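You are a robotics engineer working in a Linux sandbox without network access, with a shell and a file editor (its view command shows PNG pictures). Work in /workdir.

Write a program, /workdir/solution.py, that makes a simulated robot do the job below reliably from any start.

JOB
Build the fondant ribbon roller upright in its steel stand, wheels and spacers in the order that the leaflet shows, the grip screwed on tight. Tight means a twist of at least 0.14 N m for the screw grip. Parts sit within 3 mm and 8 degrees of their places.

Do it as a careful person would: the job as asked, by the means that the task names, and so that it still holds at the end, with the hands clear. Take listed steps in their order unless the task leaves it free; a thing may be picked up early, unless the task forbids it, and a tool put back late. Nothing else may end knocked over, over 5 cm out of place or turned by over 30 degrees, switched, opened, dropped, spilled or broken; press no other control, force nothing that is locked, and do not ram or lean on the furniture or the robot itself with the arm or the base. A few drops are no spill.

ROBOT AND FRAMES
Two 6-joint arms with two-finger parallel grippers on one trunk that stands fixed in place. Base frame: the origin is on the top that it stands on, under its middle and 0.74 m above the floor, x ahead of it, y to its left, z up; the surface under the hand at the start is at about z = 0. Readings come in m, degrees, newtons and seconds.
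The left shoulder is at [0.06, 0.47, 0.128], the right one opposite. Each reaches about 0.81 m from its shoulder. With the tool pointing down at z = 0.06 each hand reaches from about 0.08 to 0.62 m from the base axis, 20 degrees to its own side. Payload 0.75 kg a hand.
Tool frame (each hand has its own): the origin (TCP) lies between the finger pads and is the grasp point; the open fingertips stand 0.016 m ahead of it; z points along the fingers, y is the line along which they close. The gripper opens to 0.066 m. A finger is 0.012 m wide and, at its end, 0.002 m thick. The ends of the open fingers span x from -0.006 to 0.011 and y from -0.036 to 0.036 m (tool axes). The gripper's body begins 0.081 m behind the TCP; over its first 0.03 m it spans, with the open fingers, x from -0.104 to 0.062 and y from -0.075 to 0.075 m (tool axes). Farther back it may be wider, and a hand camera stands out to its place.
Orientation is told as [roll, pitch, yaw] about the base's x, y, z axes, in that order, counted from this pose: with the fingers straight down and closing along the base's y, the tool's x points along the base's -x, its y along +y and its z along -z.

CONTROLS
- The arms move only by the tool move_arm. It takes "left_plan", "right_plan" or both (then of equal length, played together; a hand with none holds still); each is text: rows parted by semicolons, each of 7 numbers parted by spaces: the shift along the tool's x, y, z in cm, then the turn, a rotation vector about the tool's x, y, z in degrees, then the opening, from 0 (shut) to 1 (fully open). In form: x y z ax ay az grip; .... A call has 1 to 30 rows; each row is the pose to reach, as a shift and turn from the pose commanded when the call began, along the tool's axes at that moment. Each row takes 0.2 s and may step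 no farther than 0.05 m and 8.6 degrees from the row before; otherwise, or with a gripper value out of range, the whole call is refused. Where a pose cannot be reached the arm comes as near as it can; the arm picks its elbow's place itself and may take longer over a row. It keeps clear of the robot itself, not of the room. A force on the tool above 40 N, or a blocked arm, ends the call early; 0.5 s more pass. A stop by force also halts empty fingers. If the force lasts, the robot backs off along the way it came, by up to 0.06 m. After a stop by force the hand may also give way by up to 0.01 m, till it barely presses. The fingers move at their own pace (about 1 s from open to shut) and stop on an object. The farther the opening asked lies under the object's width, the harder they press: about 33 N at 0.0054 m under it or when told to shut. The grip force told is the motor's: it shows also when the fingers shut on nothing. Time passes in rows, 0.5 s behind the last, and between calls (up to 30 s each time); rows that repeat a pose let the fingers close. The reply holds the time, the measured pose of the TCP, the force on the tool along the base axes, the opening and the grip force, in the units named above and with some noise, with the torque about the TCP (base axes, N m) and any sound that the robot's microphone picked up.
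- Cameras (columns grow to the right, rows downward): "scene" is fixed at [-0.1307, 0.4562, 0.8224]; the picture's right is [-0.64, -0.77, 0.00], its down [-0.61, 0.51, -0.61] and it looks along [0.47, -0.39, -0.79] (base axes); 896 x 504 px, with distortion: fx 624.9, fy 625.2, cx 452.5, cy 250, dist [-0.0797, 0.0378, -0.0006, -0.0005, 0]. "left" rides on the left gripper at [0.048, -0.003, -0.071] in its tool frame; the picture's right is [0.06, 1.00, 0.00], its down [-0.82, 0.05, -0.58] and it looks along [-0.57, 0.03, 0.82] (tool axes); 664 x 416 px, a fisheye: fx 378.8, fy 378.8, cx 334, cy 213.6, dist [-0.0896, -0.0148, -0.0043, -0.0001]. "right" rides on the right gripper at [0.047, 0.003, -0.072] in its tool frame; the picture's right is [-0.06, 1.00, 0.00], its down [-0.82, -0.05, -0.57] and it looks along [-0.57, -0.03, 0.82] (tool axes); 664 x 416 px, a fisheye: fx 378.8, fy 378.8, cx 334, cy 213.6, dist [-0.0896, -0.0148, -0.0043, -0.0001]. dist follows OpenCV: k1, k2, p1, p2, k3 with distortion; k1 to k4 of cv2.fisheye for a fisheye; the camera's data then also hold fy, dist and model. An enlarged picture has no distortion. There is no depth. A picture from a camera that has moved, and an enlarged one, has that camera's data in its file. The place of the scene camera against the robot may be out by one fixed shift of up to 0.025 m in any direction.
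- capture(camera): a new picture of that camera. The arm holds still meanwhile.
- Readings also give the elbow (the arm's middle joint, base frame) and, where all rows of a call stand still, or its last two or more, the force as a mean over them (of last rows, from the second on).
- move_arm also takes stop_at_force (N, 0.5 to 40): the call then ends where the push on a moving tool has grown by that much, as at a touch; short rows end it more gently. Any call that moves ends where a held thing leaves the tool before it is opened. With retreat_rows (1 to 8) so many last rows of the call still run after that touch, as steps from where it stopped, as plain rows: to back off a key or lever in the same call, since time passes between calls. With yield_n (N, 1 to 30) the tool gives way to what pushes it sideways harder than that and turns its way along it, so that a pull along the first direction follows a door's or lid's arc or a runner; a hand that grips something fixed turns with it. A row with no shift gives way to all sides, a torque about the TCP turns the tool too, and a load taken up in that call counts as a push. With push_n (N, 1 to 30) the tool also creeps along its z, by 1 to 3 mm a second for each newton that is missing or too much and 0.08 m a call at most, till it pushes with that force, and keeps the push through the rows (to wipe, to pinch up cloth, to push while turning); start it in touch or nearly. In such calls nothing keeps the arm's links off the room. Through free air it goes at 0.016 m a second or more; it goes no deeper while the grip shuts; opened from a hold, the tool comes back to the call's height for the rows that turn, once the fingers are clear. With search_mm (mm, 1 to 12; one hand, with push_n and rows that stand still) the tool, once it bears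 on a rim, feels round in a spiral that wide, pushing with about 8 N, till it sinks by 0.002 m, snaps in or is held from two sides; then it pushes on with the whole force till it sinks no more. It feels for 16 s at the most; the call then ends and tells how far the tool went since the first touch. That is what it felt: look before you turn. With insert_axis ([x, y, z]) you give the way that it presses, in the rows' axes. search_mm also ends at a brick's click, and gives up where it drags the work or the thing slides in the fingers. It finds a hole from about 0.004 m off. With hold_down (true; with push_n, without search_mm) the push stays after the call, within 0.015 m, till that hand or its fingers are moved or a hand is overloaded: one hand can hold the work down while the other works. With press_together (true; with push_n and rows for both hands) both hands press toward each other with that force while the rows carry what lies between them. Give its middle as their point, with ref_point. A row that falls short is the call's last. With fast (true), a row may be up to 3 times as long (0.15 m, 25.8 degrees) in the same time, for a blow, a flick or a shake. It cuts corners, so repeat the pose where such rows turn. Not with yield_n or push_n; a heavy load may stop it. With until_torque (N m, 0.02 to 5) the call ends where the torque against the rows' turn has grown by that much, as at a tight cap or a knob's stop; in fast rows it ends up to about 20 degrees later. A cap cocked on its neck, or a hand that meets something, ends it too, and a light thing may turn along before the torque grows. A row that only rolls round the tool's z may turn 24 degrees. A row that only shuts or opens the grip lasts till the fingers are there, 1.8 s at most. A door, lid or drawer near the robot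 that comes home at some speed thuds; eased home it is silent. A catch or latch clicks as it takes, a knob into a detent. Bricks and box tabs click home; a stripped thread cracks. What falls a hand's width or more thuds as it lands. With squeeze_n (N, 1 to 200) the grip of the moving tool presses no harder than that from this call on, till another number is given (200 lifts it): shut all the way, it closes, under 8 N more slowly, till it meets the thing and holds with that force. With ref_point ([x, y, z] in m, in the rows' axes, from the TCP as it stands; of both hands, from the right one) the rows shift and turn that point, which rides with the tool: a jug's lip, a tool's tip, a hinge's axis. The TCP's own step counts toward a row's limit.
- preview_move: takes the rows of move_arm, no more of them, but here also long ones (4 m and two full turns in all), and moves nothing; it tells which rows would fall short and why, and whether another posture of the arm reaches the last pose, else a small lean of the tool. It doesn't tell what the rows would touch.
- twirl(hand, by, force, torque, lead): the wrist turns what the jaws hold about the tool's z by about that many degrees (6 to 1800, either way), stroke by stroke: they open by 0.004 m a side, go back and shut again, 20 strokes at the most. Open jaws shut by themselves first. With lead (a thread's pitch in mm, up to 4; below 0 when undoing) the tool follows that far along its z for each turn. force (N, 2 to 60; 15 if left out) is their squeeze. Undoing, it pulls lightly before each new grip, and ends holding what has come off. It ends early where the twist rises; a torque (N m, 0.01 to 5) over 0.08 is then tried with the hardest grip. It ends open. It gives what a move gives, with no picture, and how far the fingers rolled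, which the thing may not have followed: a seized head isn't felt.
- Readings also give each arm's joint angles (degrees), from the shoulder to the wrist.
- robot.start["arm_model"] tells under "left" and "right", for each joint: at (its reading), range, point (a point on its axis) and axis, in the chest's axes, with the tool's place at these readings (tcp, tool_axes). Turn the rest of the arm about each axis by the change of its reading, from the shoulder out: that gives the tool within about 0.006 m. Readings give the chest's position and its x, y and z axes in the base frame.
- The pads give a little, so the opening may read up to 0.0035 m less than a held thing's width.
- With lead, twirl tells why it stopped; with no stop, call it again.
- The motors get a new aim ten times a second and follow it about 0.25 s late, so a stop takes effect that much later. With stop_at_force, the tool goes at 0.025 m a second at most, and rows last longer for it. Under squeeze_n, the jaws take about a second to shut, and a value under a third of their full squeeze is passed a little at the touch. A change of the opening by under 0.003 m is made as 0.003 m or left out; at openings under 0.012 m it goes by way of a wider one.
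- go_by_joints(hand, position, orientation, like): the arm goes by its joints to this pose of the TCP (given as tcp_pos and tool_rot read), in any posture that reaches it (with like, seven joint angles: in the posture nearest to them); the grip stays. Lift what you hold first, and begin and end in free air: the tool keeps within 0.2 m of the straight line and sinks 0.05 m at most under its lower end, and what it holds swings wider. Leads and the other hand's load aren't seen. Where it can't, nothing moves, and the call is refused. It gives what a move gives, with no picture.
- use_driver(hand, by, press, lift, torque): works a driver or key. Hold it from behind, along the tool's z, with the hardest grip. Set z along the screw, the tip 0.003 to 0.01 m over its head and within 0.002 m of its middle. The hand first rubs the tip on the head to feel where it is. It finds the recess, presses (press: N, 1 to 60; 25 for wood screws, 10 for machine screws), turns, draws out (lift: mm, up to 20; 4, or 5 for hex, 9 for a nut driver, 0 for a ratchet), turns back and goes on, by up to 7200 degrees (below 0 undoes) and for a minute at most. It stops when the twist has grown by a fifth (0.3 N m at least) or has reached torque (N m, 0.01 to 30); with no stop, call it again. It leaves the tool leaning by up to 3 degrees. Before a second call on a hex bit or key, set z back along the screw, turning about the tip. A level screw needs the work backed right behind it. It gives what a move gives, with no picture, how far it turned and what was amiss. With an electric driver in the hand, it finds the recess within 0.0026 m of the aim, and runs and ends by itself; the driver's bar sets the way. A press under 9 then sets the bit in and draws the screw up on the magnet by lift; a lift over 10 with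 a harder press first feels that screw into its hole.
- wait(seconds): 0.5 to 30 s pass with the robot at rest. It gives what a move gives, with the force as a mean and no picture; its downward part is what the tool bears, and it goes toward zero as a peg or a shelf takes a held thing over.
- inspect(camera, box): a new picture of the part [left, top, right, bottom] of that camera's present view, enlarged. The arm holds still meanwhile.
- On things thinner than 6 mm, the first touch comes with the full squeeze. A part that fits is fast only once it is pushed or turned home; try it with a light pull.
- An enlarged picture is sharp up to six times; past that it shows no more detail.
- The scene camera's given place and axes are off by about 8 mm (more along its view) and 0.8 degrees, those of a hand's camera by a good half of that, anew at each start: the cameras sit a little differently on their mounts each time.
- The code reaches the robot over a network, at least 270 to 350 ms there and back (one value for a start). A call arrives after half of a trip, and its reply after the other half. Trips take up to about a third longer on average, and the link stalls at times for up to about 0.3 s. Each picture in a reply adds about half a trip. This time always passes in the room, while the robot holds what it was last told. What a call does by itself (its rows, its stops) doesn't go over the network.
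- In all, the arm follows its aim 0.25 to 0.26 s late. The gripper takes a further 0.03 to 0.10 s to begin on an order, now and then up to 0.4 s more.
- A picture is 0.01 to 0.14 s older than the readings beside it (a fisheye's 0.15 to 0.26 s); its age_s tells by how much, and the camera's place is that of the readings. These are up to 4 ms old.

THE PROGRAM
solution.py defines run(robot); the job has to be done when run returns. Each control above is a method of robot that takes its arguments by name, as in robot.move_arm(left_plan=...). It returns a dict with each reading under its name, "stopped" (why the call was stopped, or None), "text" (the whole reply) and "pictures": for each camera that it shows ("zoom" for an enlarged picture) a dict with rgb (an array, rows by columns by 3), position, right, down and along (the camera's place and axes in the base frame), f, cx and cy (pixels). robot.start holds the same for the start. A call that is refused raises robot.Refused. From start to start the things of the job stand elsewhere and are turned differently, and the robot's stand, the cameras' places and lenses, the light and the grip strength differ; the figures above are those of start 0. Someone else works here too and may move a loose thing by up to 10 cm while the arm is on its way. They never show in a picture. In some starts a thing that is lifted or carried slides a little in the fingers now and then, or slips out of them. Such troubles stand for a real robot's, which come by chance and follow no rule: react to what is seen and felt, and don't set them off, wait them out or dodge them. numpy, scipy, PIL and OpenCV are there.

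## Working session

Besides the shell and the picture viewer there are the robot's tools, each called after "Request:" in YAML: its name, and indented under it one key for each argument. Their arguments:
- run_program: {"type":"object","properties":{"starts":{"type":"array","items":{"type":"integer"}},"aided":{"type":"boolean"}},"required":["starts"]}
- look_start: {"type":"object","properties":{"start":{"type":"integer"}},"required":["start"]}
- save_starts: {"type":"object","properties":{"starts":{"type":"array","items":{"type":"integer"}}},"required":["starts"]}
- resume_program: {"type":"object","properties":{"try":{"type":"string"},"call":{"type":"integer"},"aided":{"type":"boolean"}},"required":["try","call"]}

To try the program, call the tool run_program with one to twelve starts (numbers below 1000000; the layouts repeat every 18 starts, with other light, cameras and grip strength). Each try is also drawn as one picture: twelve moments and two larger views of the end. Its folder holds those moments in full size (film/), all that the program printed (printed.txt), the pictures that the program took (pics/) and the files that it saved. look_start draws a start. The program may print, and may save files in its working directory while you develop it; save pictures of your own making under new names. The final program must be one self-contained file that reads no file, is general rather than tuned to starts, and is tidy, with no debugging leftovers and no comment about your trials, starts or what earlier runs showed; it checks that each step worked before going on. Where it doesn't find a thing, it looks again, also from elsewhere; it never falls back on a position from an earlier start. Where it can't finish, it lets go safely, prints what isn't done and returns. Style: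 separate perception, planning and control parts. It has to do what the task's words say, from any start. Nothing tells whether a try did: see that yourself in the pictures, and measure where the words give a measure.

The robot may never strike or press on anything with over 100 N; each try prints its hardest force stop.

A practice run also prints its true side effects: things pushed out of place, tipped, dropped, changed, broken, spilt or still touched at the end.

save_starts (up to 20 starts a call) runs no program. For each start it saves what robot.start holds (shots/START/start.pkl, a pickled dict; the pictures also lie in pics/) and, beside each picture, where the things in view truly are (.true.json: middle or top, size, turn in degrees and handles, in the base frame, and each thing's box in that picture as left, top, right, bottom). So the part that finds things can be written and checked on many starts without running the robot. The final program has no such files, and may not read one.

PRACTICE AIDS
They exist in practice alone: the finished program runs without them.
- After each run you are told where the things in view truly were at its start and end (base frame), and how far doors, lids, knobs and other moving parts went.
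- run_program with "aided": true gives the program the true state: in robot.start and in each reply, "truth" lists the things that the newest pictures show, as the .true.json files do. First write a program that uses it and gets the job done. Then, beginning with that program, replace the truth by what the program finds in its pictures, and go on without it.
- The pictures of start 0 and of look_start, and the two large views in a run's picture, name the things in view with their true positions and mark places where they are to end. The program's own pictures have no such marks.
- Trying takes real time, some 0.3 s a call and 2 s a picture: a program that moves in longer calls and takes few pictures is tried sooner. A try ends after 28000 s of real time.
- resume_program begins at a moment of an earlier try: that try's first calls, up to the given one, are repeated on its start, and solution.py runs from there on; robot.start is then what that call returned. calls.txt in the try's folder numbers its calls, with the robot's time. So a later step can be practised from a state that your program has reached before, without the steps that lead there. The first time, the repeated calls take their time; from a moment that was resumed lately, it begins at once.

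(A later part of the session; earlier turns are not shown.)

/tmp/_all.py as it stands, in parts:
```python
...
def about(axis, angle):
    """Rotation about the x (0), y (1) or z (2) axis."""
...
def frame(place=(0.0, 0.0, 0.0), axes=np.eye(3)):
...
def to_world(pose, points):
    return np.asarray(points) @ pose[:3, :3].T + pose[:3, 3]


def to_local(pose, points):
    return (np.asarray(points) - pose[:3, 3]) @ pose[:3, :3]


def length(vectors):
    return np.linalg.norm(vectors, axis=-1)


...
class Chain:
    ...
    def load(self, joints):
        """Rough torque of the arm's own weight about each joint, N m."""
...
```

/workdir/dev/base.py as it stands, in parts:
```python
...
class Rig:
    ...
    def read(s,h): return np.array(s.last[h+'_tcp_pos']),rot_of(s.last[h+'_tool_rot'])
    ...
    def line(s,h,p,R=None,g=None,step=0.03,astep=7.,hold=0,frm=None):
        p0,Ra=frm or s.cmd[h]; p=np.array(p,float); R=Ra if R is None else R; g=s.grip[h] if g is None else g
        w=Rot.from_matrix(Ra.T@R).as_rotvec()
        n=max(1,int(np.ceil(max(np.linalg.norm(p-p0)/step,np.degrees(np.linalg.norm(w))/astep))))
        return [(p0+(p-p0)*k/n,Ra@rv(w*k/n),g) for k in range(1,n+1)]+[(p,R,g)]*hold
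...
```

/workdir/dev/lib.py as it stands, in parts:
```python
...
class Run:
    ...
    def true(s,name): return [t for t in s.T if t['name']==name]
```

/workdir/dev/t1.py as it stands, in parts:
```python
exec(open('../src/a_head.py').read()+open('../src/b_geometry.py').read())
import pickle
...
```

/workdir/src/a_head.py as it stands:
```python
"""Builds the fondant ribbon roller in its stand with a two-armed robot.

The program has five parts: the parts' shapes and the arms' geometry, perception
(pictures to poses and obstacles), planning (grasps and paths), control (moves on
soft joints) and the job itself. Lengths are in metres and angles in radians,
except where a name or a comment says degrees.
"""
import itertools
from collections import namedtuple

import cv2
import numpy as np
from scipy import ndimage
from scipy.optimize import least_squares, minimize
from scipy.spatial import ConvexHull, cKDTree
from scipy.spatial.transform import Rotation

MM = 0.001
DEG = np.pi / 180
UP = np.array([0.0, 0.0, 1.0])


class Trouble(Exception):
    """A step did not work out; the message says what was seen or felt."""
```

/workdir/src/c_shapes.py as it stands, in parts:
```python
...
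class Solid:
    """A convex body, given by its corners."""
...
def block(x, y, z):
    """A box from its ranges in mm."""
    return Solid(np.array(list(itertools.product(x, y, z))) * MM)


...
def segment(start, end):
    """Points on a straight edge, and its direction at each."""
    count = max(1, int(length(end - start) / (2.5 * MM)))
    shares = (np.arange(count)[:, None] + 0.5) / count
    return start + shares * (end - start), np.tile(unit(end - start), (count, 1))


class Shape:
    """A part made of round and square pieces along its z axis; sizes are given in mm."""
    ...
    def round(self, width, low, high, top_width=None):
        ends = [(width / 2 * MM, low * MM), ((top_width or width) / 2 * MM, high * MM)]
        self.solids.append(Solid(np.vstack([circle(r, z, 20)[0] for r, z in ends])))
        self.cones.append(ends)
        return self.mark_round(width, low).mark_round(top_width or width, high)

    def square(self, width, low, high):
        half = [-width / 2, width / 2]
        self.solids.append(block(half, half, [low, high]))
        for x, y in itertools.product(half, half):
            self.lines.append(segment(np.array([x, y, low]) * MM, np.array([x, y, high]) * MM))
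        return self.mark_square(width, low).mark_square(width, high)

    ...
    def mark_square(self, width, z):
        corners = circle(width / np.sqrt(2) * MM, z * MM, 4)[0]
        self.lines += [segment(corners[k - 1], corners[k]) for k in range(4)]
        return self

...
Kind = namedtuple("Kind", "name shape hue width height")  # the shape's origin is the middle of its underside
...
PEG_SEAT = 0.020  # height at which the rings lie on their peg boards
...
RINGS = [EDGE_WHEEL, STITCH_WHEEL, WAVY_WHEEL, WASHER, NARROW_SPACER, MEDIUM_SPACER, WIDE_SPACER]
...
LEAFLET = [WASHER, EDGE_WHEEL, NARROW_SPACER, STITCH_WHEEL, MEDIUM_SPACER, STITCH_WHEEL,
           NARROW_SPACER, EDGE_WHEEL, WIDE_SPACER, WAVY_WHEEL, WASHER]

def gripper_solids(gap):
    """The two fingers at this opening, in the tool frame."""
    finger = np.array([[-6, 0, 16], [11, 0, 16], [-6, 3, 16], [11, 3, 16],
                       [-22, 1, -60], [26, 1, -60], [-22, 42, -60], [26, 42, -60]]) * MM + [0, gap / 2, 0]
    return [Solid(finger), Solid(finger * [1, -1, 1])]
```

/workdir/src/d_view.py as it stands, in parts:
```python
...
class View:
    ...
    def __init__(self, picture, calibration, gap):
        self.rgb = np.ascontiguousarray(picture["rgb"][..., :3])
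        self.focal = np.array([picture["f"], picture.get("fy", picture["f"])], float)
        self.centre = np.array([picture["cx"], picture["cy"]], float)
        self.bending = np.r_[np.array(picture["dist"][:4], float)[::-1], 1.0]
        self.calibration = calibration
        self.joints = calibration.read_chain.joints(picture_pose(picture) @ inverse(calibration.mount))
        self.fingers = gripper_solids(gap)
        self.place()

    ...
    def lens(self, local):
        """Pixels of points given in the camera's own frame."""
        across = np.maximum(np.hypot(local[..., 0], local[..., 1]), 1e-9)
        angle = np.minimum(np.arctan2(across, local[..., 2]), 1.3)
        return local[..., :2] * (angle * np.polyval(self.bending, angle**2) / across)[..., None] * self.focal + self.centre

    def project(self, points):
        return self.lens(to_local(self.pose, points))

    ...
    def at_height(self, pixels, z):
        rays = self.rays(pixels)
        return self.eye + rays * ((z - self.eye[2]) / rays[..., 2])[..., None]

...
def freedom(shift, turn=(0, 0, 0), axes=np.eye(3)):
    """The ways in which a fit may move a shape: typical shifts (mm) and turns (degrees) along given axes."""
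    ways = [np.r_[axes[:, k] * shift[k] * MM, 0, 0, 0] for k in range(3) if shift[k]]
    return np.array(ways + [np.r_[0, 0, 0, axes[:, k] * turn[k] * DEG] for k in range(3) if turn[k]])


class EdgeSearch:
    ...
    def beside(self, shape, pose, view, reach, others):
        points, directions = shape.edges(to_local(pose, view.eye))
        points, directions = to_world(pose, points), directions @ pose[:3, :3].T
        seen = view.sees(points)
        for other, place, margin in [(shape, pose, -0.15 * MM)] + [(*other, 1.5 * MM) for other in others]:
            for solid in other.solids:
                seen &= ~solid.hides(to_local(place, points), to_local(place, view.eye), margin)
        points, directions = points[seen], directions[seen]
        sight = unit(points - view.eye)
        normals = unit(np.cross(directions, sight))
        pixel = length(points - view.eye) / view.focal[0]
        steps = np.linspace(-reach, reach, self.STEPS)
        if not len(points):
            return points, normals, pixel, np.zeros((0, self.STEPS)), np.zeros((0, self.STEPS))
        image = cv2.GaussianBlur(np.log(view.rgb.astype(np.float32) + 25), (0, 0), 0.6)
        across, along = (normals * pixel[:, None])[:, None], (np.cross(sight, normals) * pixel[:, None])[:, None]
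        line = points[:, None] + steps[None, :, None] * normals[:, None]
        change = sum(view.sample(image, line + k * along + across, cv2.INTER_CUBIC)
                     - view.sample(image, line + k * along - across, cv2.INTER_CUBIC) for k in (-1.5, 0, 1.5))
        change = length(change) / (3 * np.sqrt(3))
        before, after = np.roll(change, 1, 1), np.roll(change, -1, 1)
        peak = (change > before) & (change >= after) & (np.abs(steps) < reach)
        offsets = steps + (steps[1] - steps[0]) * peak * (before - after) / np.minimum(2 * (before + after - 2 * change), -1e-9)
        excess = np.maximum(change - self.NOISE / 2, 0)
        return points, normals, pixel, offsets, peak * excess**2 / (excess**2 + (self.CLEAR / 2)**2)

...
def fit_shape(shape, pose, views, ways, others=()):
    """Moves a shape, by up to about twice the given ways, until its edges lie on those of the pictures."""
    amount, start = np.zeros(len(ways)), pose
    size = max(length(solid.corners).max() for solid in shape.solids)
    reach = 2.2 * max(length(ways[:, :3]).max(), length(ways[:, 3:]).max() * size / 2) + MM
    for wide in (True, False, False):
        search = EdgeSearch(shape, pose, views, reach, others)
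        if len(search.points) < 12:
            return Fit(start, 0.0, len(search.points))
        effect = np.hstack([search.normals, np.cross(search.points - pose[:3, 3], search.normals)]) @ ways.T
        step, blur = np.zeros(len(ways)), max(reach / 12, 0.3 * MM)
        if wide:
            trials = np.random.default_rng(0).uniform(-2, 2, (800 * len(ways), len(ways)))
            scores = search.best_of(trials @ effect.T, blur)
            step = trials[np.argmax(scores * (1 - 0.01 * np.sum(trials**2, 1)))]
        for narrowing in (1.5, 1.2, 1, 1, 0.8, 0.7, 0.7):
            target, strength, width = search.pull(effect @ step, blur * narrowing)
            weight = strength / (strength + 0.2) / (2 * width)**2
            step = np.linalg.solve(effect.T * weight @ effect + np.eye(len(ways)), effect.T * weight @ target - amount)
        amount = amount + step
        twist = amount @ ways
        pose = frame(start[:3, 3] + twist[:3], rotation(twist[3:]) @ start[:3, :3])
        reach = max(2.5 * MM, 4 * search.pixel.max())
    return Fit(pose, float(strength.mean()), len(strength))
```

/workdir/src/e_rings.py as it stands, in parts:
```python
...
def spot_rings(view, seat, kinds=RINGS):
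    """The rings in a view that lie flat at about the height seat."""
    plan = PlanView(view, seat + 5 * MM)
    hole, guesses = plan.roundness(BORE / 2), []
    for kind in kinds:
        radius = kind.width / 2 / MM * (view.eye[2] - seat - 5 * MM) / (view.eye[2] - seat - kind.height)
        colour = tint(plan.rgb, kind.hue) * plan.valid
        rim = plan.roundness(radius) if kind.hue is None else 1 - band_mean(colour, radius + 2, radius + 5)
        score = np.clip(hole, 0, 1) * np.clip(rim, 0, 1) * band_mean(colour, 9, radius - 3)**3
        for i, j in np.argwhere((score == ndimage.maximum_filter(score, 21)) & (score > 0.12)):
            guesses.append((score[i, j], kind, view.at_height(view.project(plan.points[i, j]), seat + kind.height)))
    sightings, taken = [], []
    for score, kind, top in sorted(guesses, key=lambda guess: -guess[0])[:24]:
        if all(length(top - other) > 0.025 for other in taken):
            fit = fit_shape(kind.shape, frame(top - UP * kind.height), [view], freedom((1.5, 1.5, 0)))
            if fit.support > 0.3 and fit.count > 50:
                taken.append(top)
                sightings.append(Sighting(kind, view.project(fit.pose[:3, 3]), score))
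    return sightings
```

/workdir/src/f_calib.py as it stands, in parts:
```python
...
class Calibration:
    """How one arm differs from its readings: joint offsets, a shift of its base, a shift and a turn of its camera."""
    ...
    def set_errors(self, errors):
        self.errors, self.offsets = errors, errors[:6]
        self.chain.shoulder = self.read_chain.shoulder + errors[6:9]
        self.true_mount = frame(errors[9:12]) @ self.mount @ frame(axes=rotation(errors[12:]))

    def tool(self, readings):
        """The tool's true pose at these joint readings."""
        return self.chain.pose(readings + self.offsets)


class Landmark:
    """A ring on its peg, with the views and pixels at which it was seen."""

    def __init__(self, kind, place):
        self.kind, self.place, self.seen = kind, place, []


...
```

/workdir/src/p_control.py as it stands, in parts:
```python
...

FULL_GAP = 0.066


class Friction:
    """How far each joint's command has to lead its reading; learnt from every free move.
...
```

View /workdir/pics/m1.png

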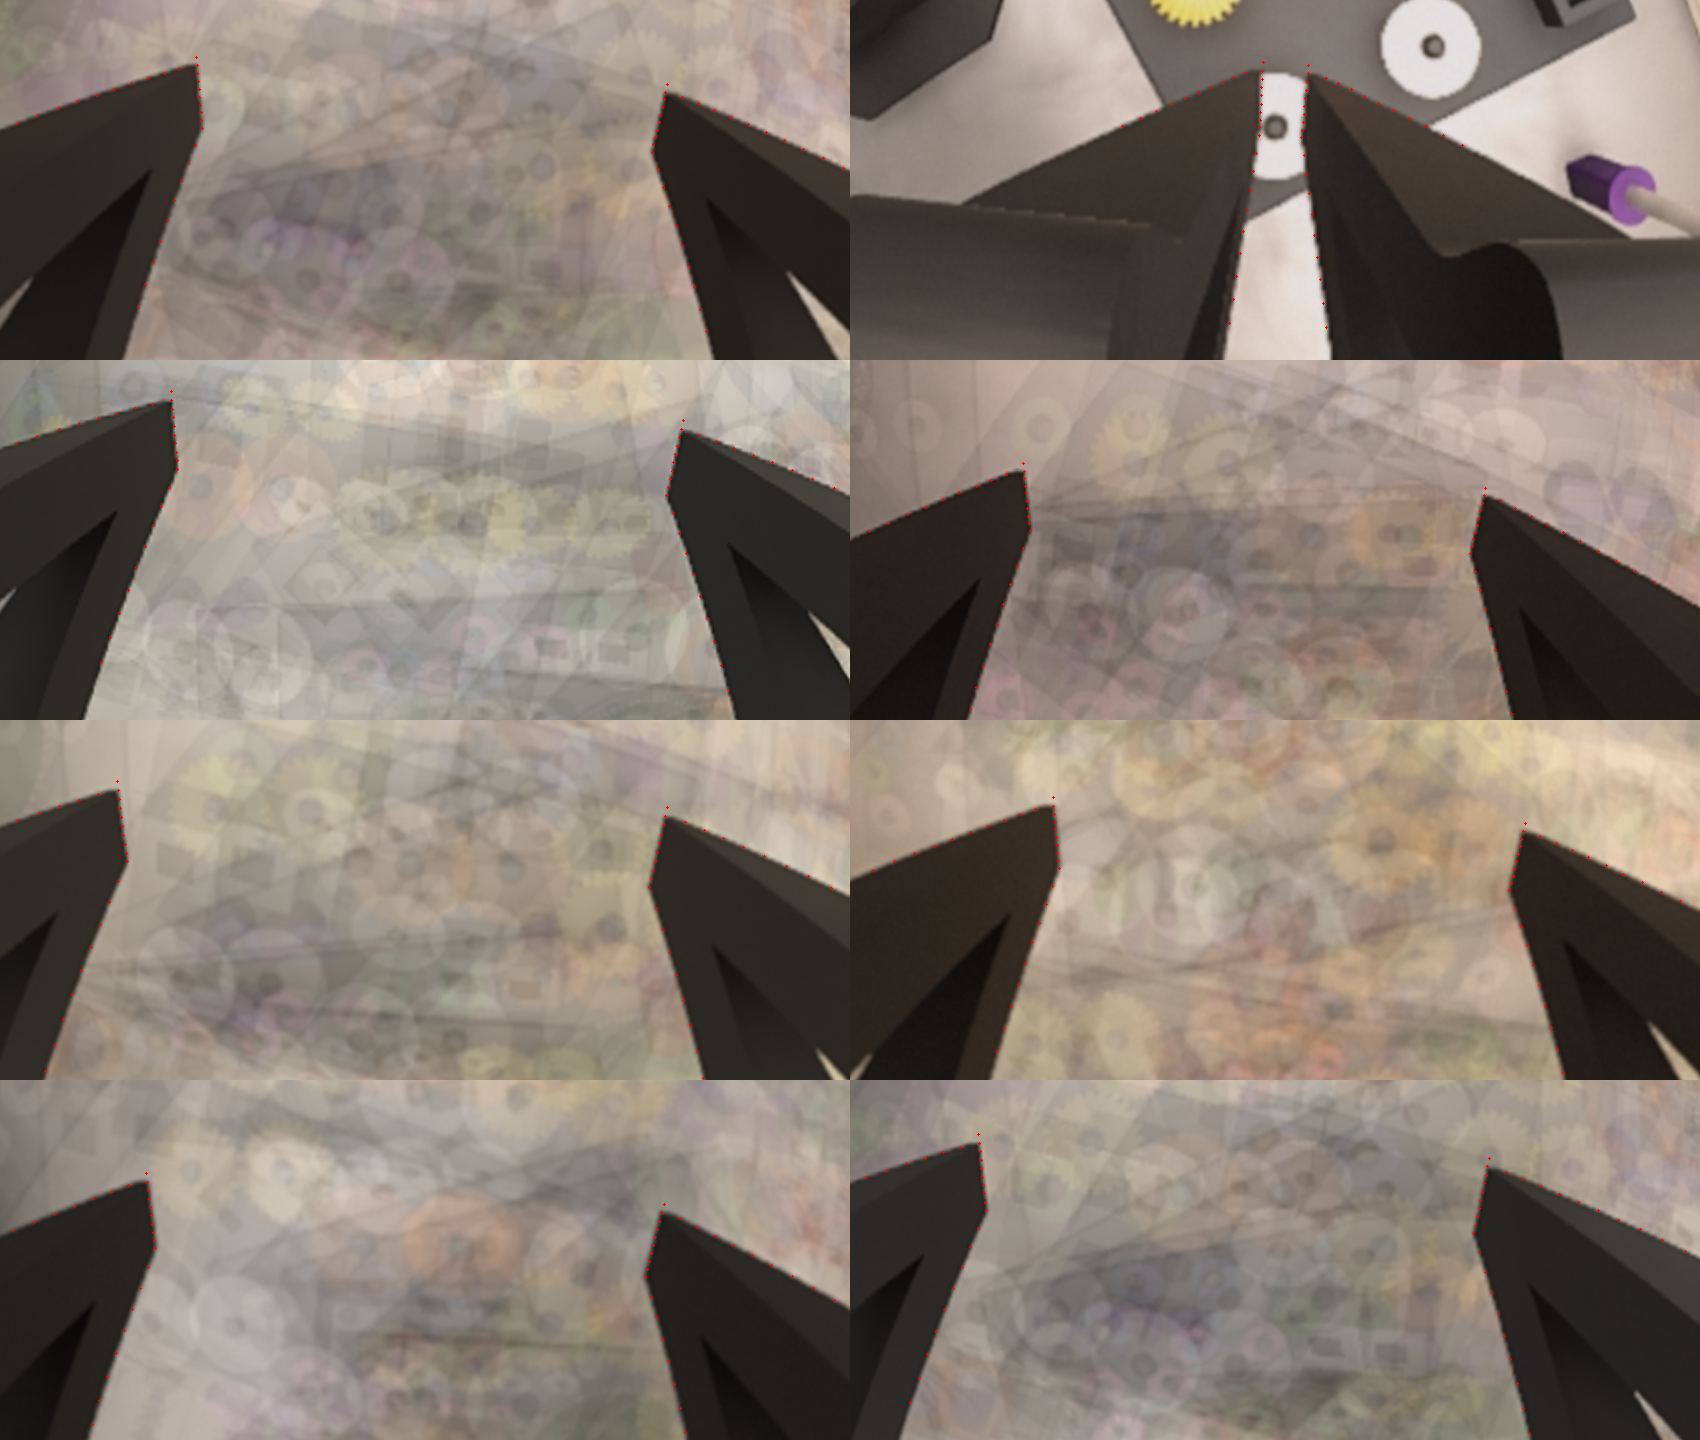

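```bash
cd /workdir/dev; python - <<'EOF'
s=open('../src/c_shapes.py').read()
a=s.index('def gripper_solids')
s=s[:a]+'''SHANK, SHANK_LENGTH, FLANGE_TOP, SPINDLE_LENGTH = 22.0, 56.0, 60.0, 154.0  # mm
SPINDLE = Kind("spindle", Shape().square(SHANK, 0, SHANK_LENGTH).round(32, SHANK_LENGTH, FLANGE_TOP)
               .round(12, FLANGE_TOP, 150).round(11, 150, SPINDLE_LENGTH, 8.5), 280, 32 * MM, SPINDLE_LENGTH * MM)
GRIP = Kind("screw grip", Shape().round(32, 0, 4).round(27, 4, 44).round(27, 44, 48, 21), 280, 32 * MM, 48 * MM)
STAND_TOP, SOCKET = 40.0, 23.0  # mm
STAND = Kind("stand", Shape().square(48, 0, STAND_TOP).mark_square(SOCKET, STAND_TOP), None, 48 * MM, STAND_TOP * MM)

FULL_GAP = 0.066
PAD_X = 3 * MM  # the middle of the finger pads, along the tool's x
FINGERTIP = np.array([[8.6, 2.6, 15.6], [-1.2, 0.06, 16.2]]) * MM  # two corners of the end of a shut finger


def both_fingers(points, gap):
    points = np.asarray(points) + [0, gap / 2, 0]
    return points, points * [1, -1, 1]


def finger_solids(gap):
    """The two fingers at this opening, in the tool frame."""
    outline = [(x, y, z) for xs, ys, z in [((-1.2, 8.7), (0, 2.7), 16.2), ((-25, 26), (6, 29), -48), ((-20, 20), (6, 30), -81)]
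               for x in xs for y in ys]
    return [Solid(points) for points in both_fingers(np.array(outline) * MM, gap)]


def open_finger_edges():
    """The edges of the open fingers that the hand's camera sees against the room."""
    ends = np.array([FINGERTIP[0] / MM, (14.2, 14.3, -12), (8, 0.12, 16.25), FINGERTIP[1] / MM, FINGERTIP[1] / MM, (-11.3, 2.8, -12)])
    shape = Shape()
    shape.lines = [segment(a, b) for points in both_fingers(ends * MM, FULL_GAP) for a, b in zip(points[::2], points[1::2])]
    return shape


HAND_BODY = [block((-23, 23), (-76, 76), (-108, -81)),  # finger rail
             block((-43, 37), (-50, 50), (-110, -98)),  # back plate
             block((20, 65), (-10, 10), (-105, -80)),  # hand camera
             Solid(np.array([(x, y, z) for x, z in [(-40, -88), (-100, -96), (-119, -126), (-75, -150), (-40, -145)]
                             for y in (-29, 29)]) * MM),  # second camera and its bracket
             block((-45, 28), (-30, 30), (-230, -100))]  # motor and wrist


'''
open('../src/c_shapes.py','w').write(s)
s=open('../src/d_view.py').read()
s=s.replace('gripper_solids','finger_solids').replace("size = max(length(solid.corners).max() for solid in shape.solids)","size = max(length(line[0]).max() for line in shape.lines)")
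s=s.replace("across, along = (normals * pixel[:, None])[:, None], (np.cross(sight, normals) * pixel[:, None])[:, None]",
"across = (normals * np.maximum(pixel, 0.7 * (steps[1] - steps[0]))[:, None])[:, None]\n        along = (np.cross(sight, normals) * pixel[:, None])[:, None]")
open('../src/d_view.py','w').write(s)
s=open('../src/e_rings.py').read().replace('score > 0.12','score > 0.27'); open('../src/e_rings.py','w').write(s)
s=open('../src/a_head.py').read().replace('import itertools','import copy\nimport itertools'); open('../src/a_head.py','w').write(s)
s=open('../src/p_control.py').read().replace('FULL_GAP = 0.066\n\n\n','\n'); open('../src/p_control.py','w').write(s)
s=open('../src/f_calib.py').read()
a=s.index('class Landmark')
s=s[:a]+'''def spot_fingertips(views):
    """The pixels of the open fingertips' corners, from the mean of one camera's views."""
    view = copy.copy(views[-1])
    view.rgb, view.fingers = np.mean([each.rgb for each in views], 0), []
    fit = fit_shape(open_finger_edges(), view.tool, [view], freedom((4, 4, 7), (0.4, 0.4, 0.4), view.tool[:3, :3]))
    return view.project(to_world(fit.pose, np.vstack(both_fingers(FINGERTIP, FULL_GAP)))) if fit.support > 0.6 else None


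class Landmark:
    """A ring on its peg, with the views and pixels at which it was seen."""

    def __init__(self, kind, place):
        self.kind, self.place, self.seen = kind, place, []


class Surveyor:
    """Calibrates both arms and locates the rings, by making all sightings of rings and fingertips agree."""

    PIXEL_NOISE = 0.3

    def __init__(self, calibrations):
        self.calibrations, self.landmarks, self.views, self.fingertips = calibrations, [], [], {}

    def add(self, view):
        self.views.append(view)
        tips = spot_fingertips([each for each in self.views if each.calibration is view.calibration])
        first = view.calibration not in self.fingertips
        if tips is not None:
            self.fingertips[view.calibration] = (view, tips)
        if first:
            self.adjust()
        sightings = spot_rings(view, PEG_SEAT)
        places = [view.at_height(sighting.pixel, PEG_SEAT) for sighting in sightings]
        shift = self.common_shift(sightings, places)
        for sighting, place in zip(sightings, places):
            landmark = self.nearest(sighting.kind, place + shift, 0.025)
            if landmark is None:
                landmark = Landmark(sighting.kind, place + shift)
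                self.landmarks.append(landmark)
            landmark.seen.append((view, sighting.pixel))
        self.adjust()

    def nearest(self, kind, place, within):
        near = [mark for mark in self.landmarks if mark.kind is kind and length(mark.place - place) < within]
        return min(near, key=lambda mark: length(mark.place - place), default=None)

    def common_shift(self, sightings, places):
        """The shift that lays most of a view's rings onto known ones; a small one is preferred."""
        def agreement(shift):
            hits = sum(self.nearest(s.kind, place + shift, 0.015) is not None for s, place in zip(sightings, places))
            return hits - length(shift) / 0.06

        shifts = [mark.place - place for s, place in zip(sightings, places) for mark in self.landmarks if mark.kind is s.kind]
        return max([np.zeros(3)] + shifts, key=agreement)

    def adjust(self):
        """Finds the arms' errors and the landmarks' places that explain the sightings best."""
        split = len(Calibration.SPREAD) * len(self.calibrations)
        groups = [[(k, view, pixel) for k, mark in enumerate(self.landmarks) for view, pixel in mark.seen
                   if view.calibration is calibration] for calibration in self.calibrations]
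        groups = [(views[0], np.array(marks), np.array([view.joints for view in views]), np.array(pixels))
                  for marks, views, pixels in (zip(*group) for group in groups if group)]
        corners = np.vstack(both_fingers(FINGERTIP, FULL_GAP))

        def residuals(values):
            for calibration, share in zip(self.calibrations, np.split(values[:split], len(self.calibrations))):
                calibration.set_errors(share * Calibration.SPREAD)
            places = np.c_[values[split:].reshape(-1, 2) * MM, np.full(len(self.landmarks), PEG_SEAT)]
            misses = [view.lens(to_local(view.calibration.true_mount, corners)) - tips for view, tips in self.fingertips.values()]
            for view, marks, joints, pixels in groups:
                cameras = view.calibration.tool(joints) @ view.calibration.true_mount
                misses.append(view.lens(np.einsum("ni,nij->nj", places[marks] - cameras[:, :3, 3], cameras[:, :3, :3])) - pixels)
            misses = np.vstack(misses + [np.zeros((1, 2))]) / self.PIXEL_NOISE
            return np.r_[(misses / (1 + np.sum(misses**2, 1, keepdims=True) / 2)**0.25).ravel(), values[:split]]

        start = np.concatenate([c.errors / c.SPREAD for c in self.calibrations] + [mark.place[:2] / MM for mark in self.landmarks])
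        values = least_squares(residuals, start, method="lm", max_nfev=30 * len(start), ftol=1e-5).x
        residuals(values)
        for mark, place in zip(self.landmarks, values[split:].reshape(-1, 2)):
            mark.place = np.r_[place * MM, PEG_SEAT]
        for view in self.views:
            view.place()

    def rings(self):
        """For each kind, as many of the best confirmed landmarks as the leaflet needs, or fewer."""
        def agreeing(mark):
            return sum(length(view.project(mark.place) - pixel) < 1.5 for view, pixel in mark.seen)

        marks = sorted((mark for mark in self.landmarks if agreeing(mark) >= 3), key=agreeing, reverse=True)
        return [mark for kind in RINGS for mark in [mark for mark in marks if mark.kind is kind][:LEAFLET.count(kind)]]


'''
open('../src/f_calib.py','w').write(s)
EOF
cat >> lib.py <<'EOF'
def surveyed(run,redo=False,n=24):
    import os
    R=Run(run); f=f'/tmp/cal_{R.dir.split("/")[-1]}.pkl'
    if redo or not os.path.exists(f):
        S=Surveyor(list(R.cal.values()))
        for k in range(n): S.add(R.view(k))
        R.S=S; pickle.dump(([c.errors for c in R.cal.values()],[(m.kind.name,m.place) for m in S.rings()]),open(f,'wb'))
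    e,R.rings=pickle.load(open(f,'rb'))
    for c,x in zip(R.cal.values(),e): c.set_errors(x)
    R.views=[R.view(k) for k in range(n)]
    A=np.array([p for n,p in R.rings])[:,:2]
    if R.T:
        B=np.array([min([np.array(t['centre'][:2]) for t in R.true(n)],key=lambda c:length(c-p[:2])) for n,p in R.rings]); a=A-A.mean(0); b=B-B.mean(0)
        th=np.arctan2((b[:,0]*a[:,1]-b[:,1]*a[:,0]).sum(),(a*b).sum()); Q=about(2,th); R.W=frame(np.r_[A.mean(0),0]-Q@np.r_[B.mean(0),0],Q); R.res=length(to_world(R.W,np.c_[B,B[:,0]*0])[:,:2]-A); R.th=th
    return R
RUNS=['007_start27']+[f'008_start{s}' for s in (18,19,21,22,23,24,26,29,30,31,33,45)]
EOF
cat > t13.py <<'EOF'
exec(open('lib.py').read())
for run in RUNS[int(sys.argv[1])::2]:
    t=time.time(); R=surveyed(run,True); S=R.S
    print(run,'t %.0f'%(time.time()-t),len(S.landmarks),len(R.rings),'min seen',min(len(m.seen) for m in S.rings()),'res max %.2f'%(R.res.max()*1e3),'yaw %.2f'%(R.th/DEG),(to_world(R.W,[.3,0,0])-[.3,0,0])*1e3,[c.errors[9:12]*1e3 for c in R.cal.values()],'px %.2f'%np.median([length(v.project(m.place)-p) for m in S.rings() for v,p in m.seen]))
EOF
export OMP_NUM_THREADS=1 OPENBLAS_NUM_THREADS=1; python t13.py 0 > /tmp/a & python t13.py 1; wait; cat /tmp/a
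```

```text
008_start18 t 28 13 11 min seen 7 res max 0.44 yaw -0.40 [ 0.83 -2.85  0.  ] [array([-3.38, -0.1 ,  9.2 ]), array([  5.28,  -1.1 , -10.16])] px 0.23
008_start21 t 27 12 11 min seen 5 res max 0.52 yaw -0.08 [-3.28  2.55  0.  ] [array([-5.08,  3.3 , -3.32]), array([-6.55, -1.3 , 10.93])] px 0.26
008_start23 t 27 12 11 min seen 6 res max 0.77 yaw -0.01 [0.86 0.77 0.  ] [array([ 3.64, -0.73, -2.6 ]), array([ 1.42, -0.84, -0.44])] px 0.24
008_start26 t 28 11 11 min seen 7 res max 0.55 yaw -0.50 [ 4.81 -1.85  0.  ] [array([ 0.45, -2.21, -7.31]), array([-1.74, -3.92,  1.71])] px 0.27
008_start30 t 29 11 11 min seen 10 res max 0.72 yaw 0.30 [-3.55  1.53  0.  ] [array([ 4.52,  2.97, -5.66]), array([ 0.31, -0.3 ,  2.95])] px 0.26
008_start33 t 29 12 11 min seen 11 res max 0.63 yaw -0.51 [-2.28 -2.96  0.  ] [array([10.73, -3.21, -8.36]), array([0.77, 0.35, 3.64])] px 0.28
007_start27 t 28 11 11 min seen 3 res max 0.55 yaw -0.13 [ 5.67 -0.66  0.  ] [array([ 1.06, -0.97, -7.66]), array([ 4.75,  5.48, -3.11])] px 0.21
008_start19 t 29 12 11 min seen 5 res max 0.72 yaw 0.33 [-7.36  3.67  0.  ] [array([-5.89, -0.7 , -0.53]), array([ 2.58, -2.95, -6.67])] px 0.23
008_start22 t 27 12 11 min seen 4 res max 1.29 yaw 0.09 [ 1.44 -1.96  0.  ] [array([ 9.8 ,  0.13, -6.18]), array([ 8.19,  1.33, -5.35])] px 0.29
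008_start24 t 27 12 10 min seen 3 res max 0.56 yaw -0.26 [-3.42 -0.36  0.  ] [array([-4.79,  5.36,  7.24]), array([-4.98, -2.01,  3.99])] px 0.29
008_start29 t 28 12 11 min seen 9 res max 0.80 yaw -0.00 [5.93 1.4  0.  ] [array([ 3.27, -2.64, -5.9 ]), array([ 0.02, -5.08,  0.44])] px 0.25
008_start31 t 28 11 11 min seen 9 res max 0.66 yaw -0.09 [-2.06 -1.13  0.  ] [array([2.22, 1.52, 4.12]), array([-0.77,  2.58,  3.71])] px 0.24
008_start45 t 27 12 11 min seen 3 res max 0.56 yaw -0.12 [ 6.15 -0.05  0.  ] [array([-2.26,  3.88,  0.53]), array([ 1.1 , -4.  ,  1.31])] px 0.29
```

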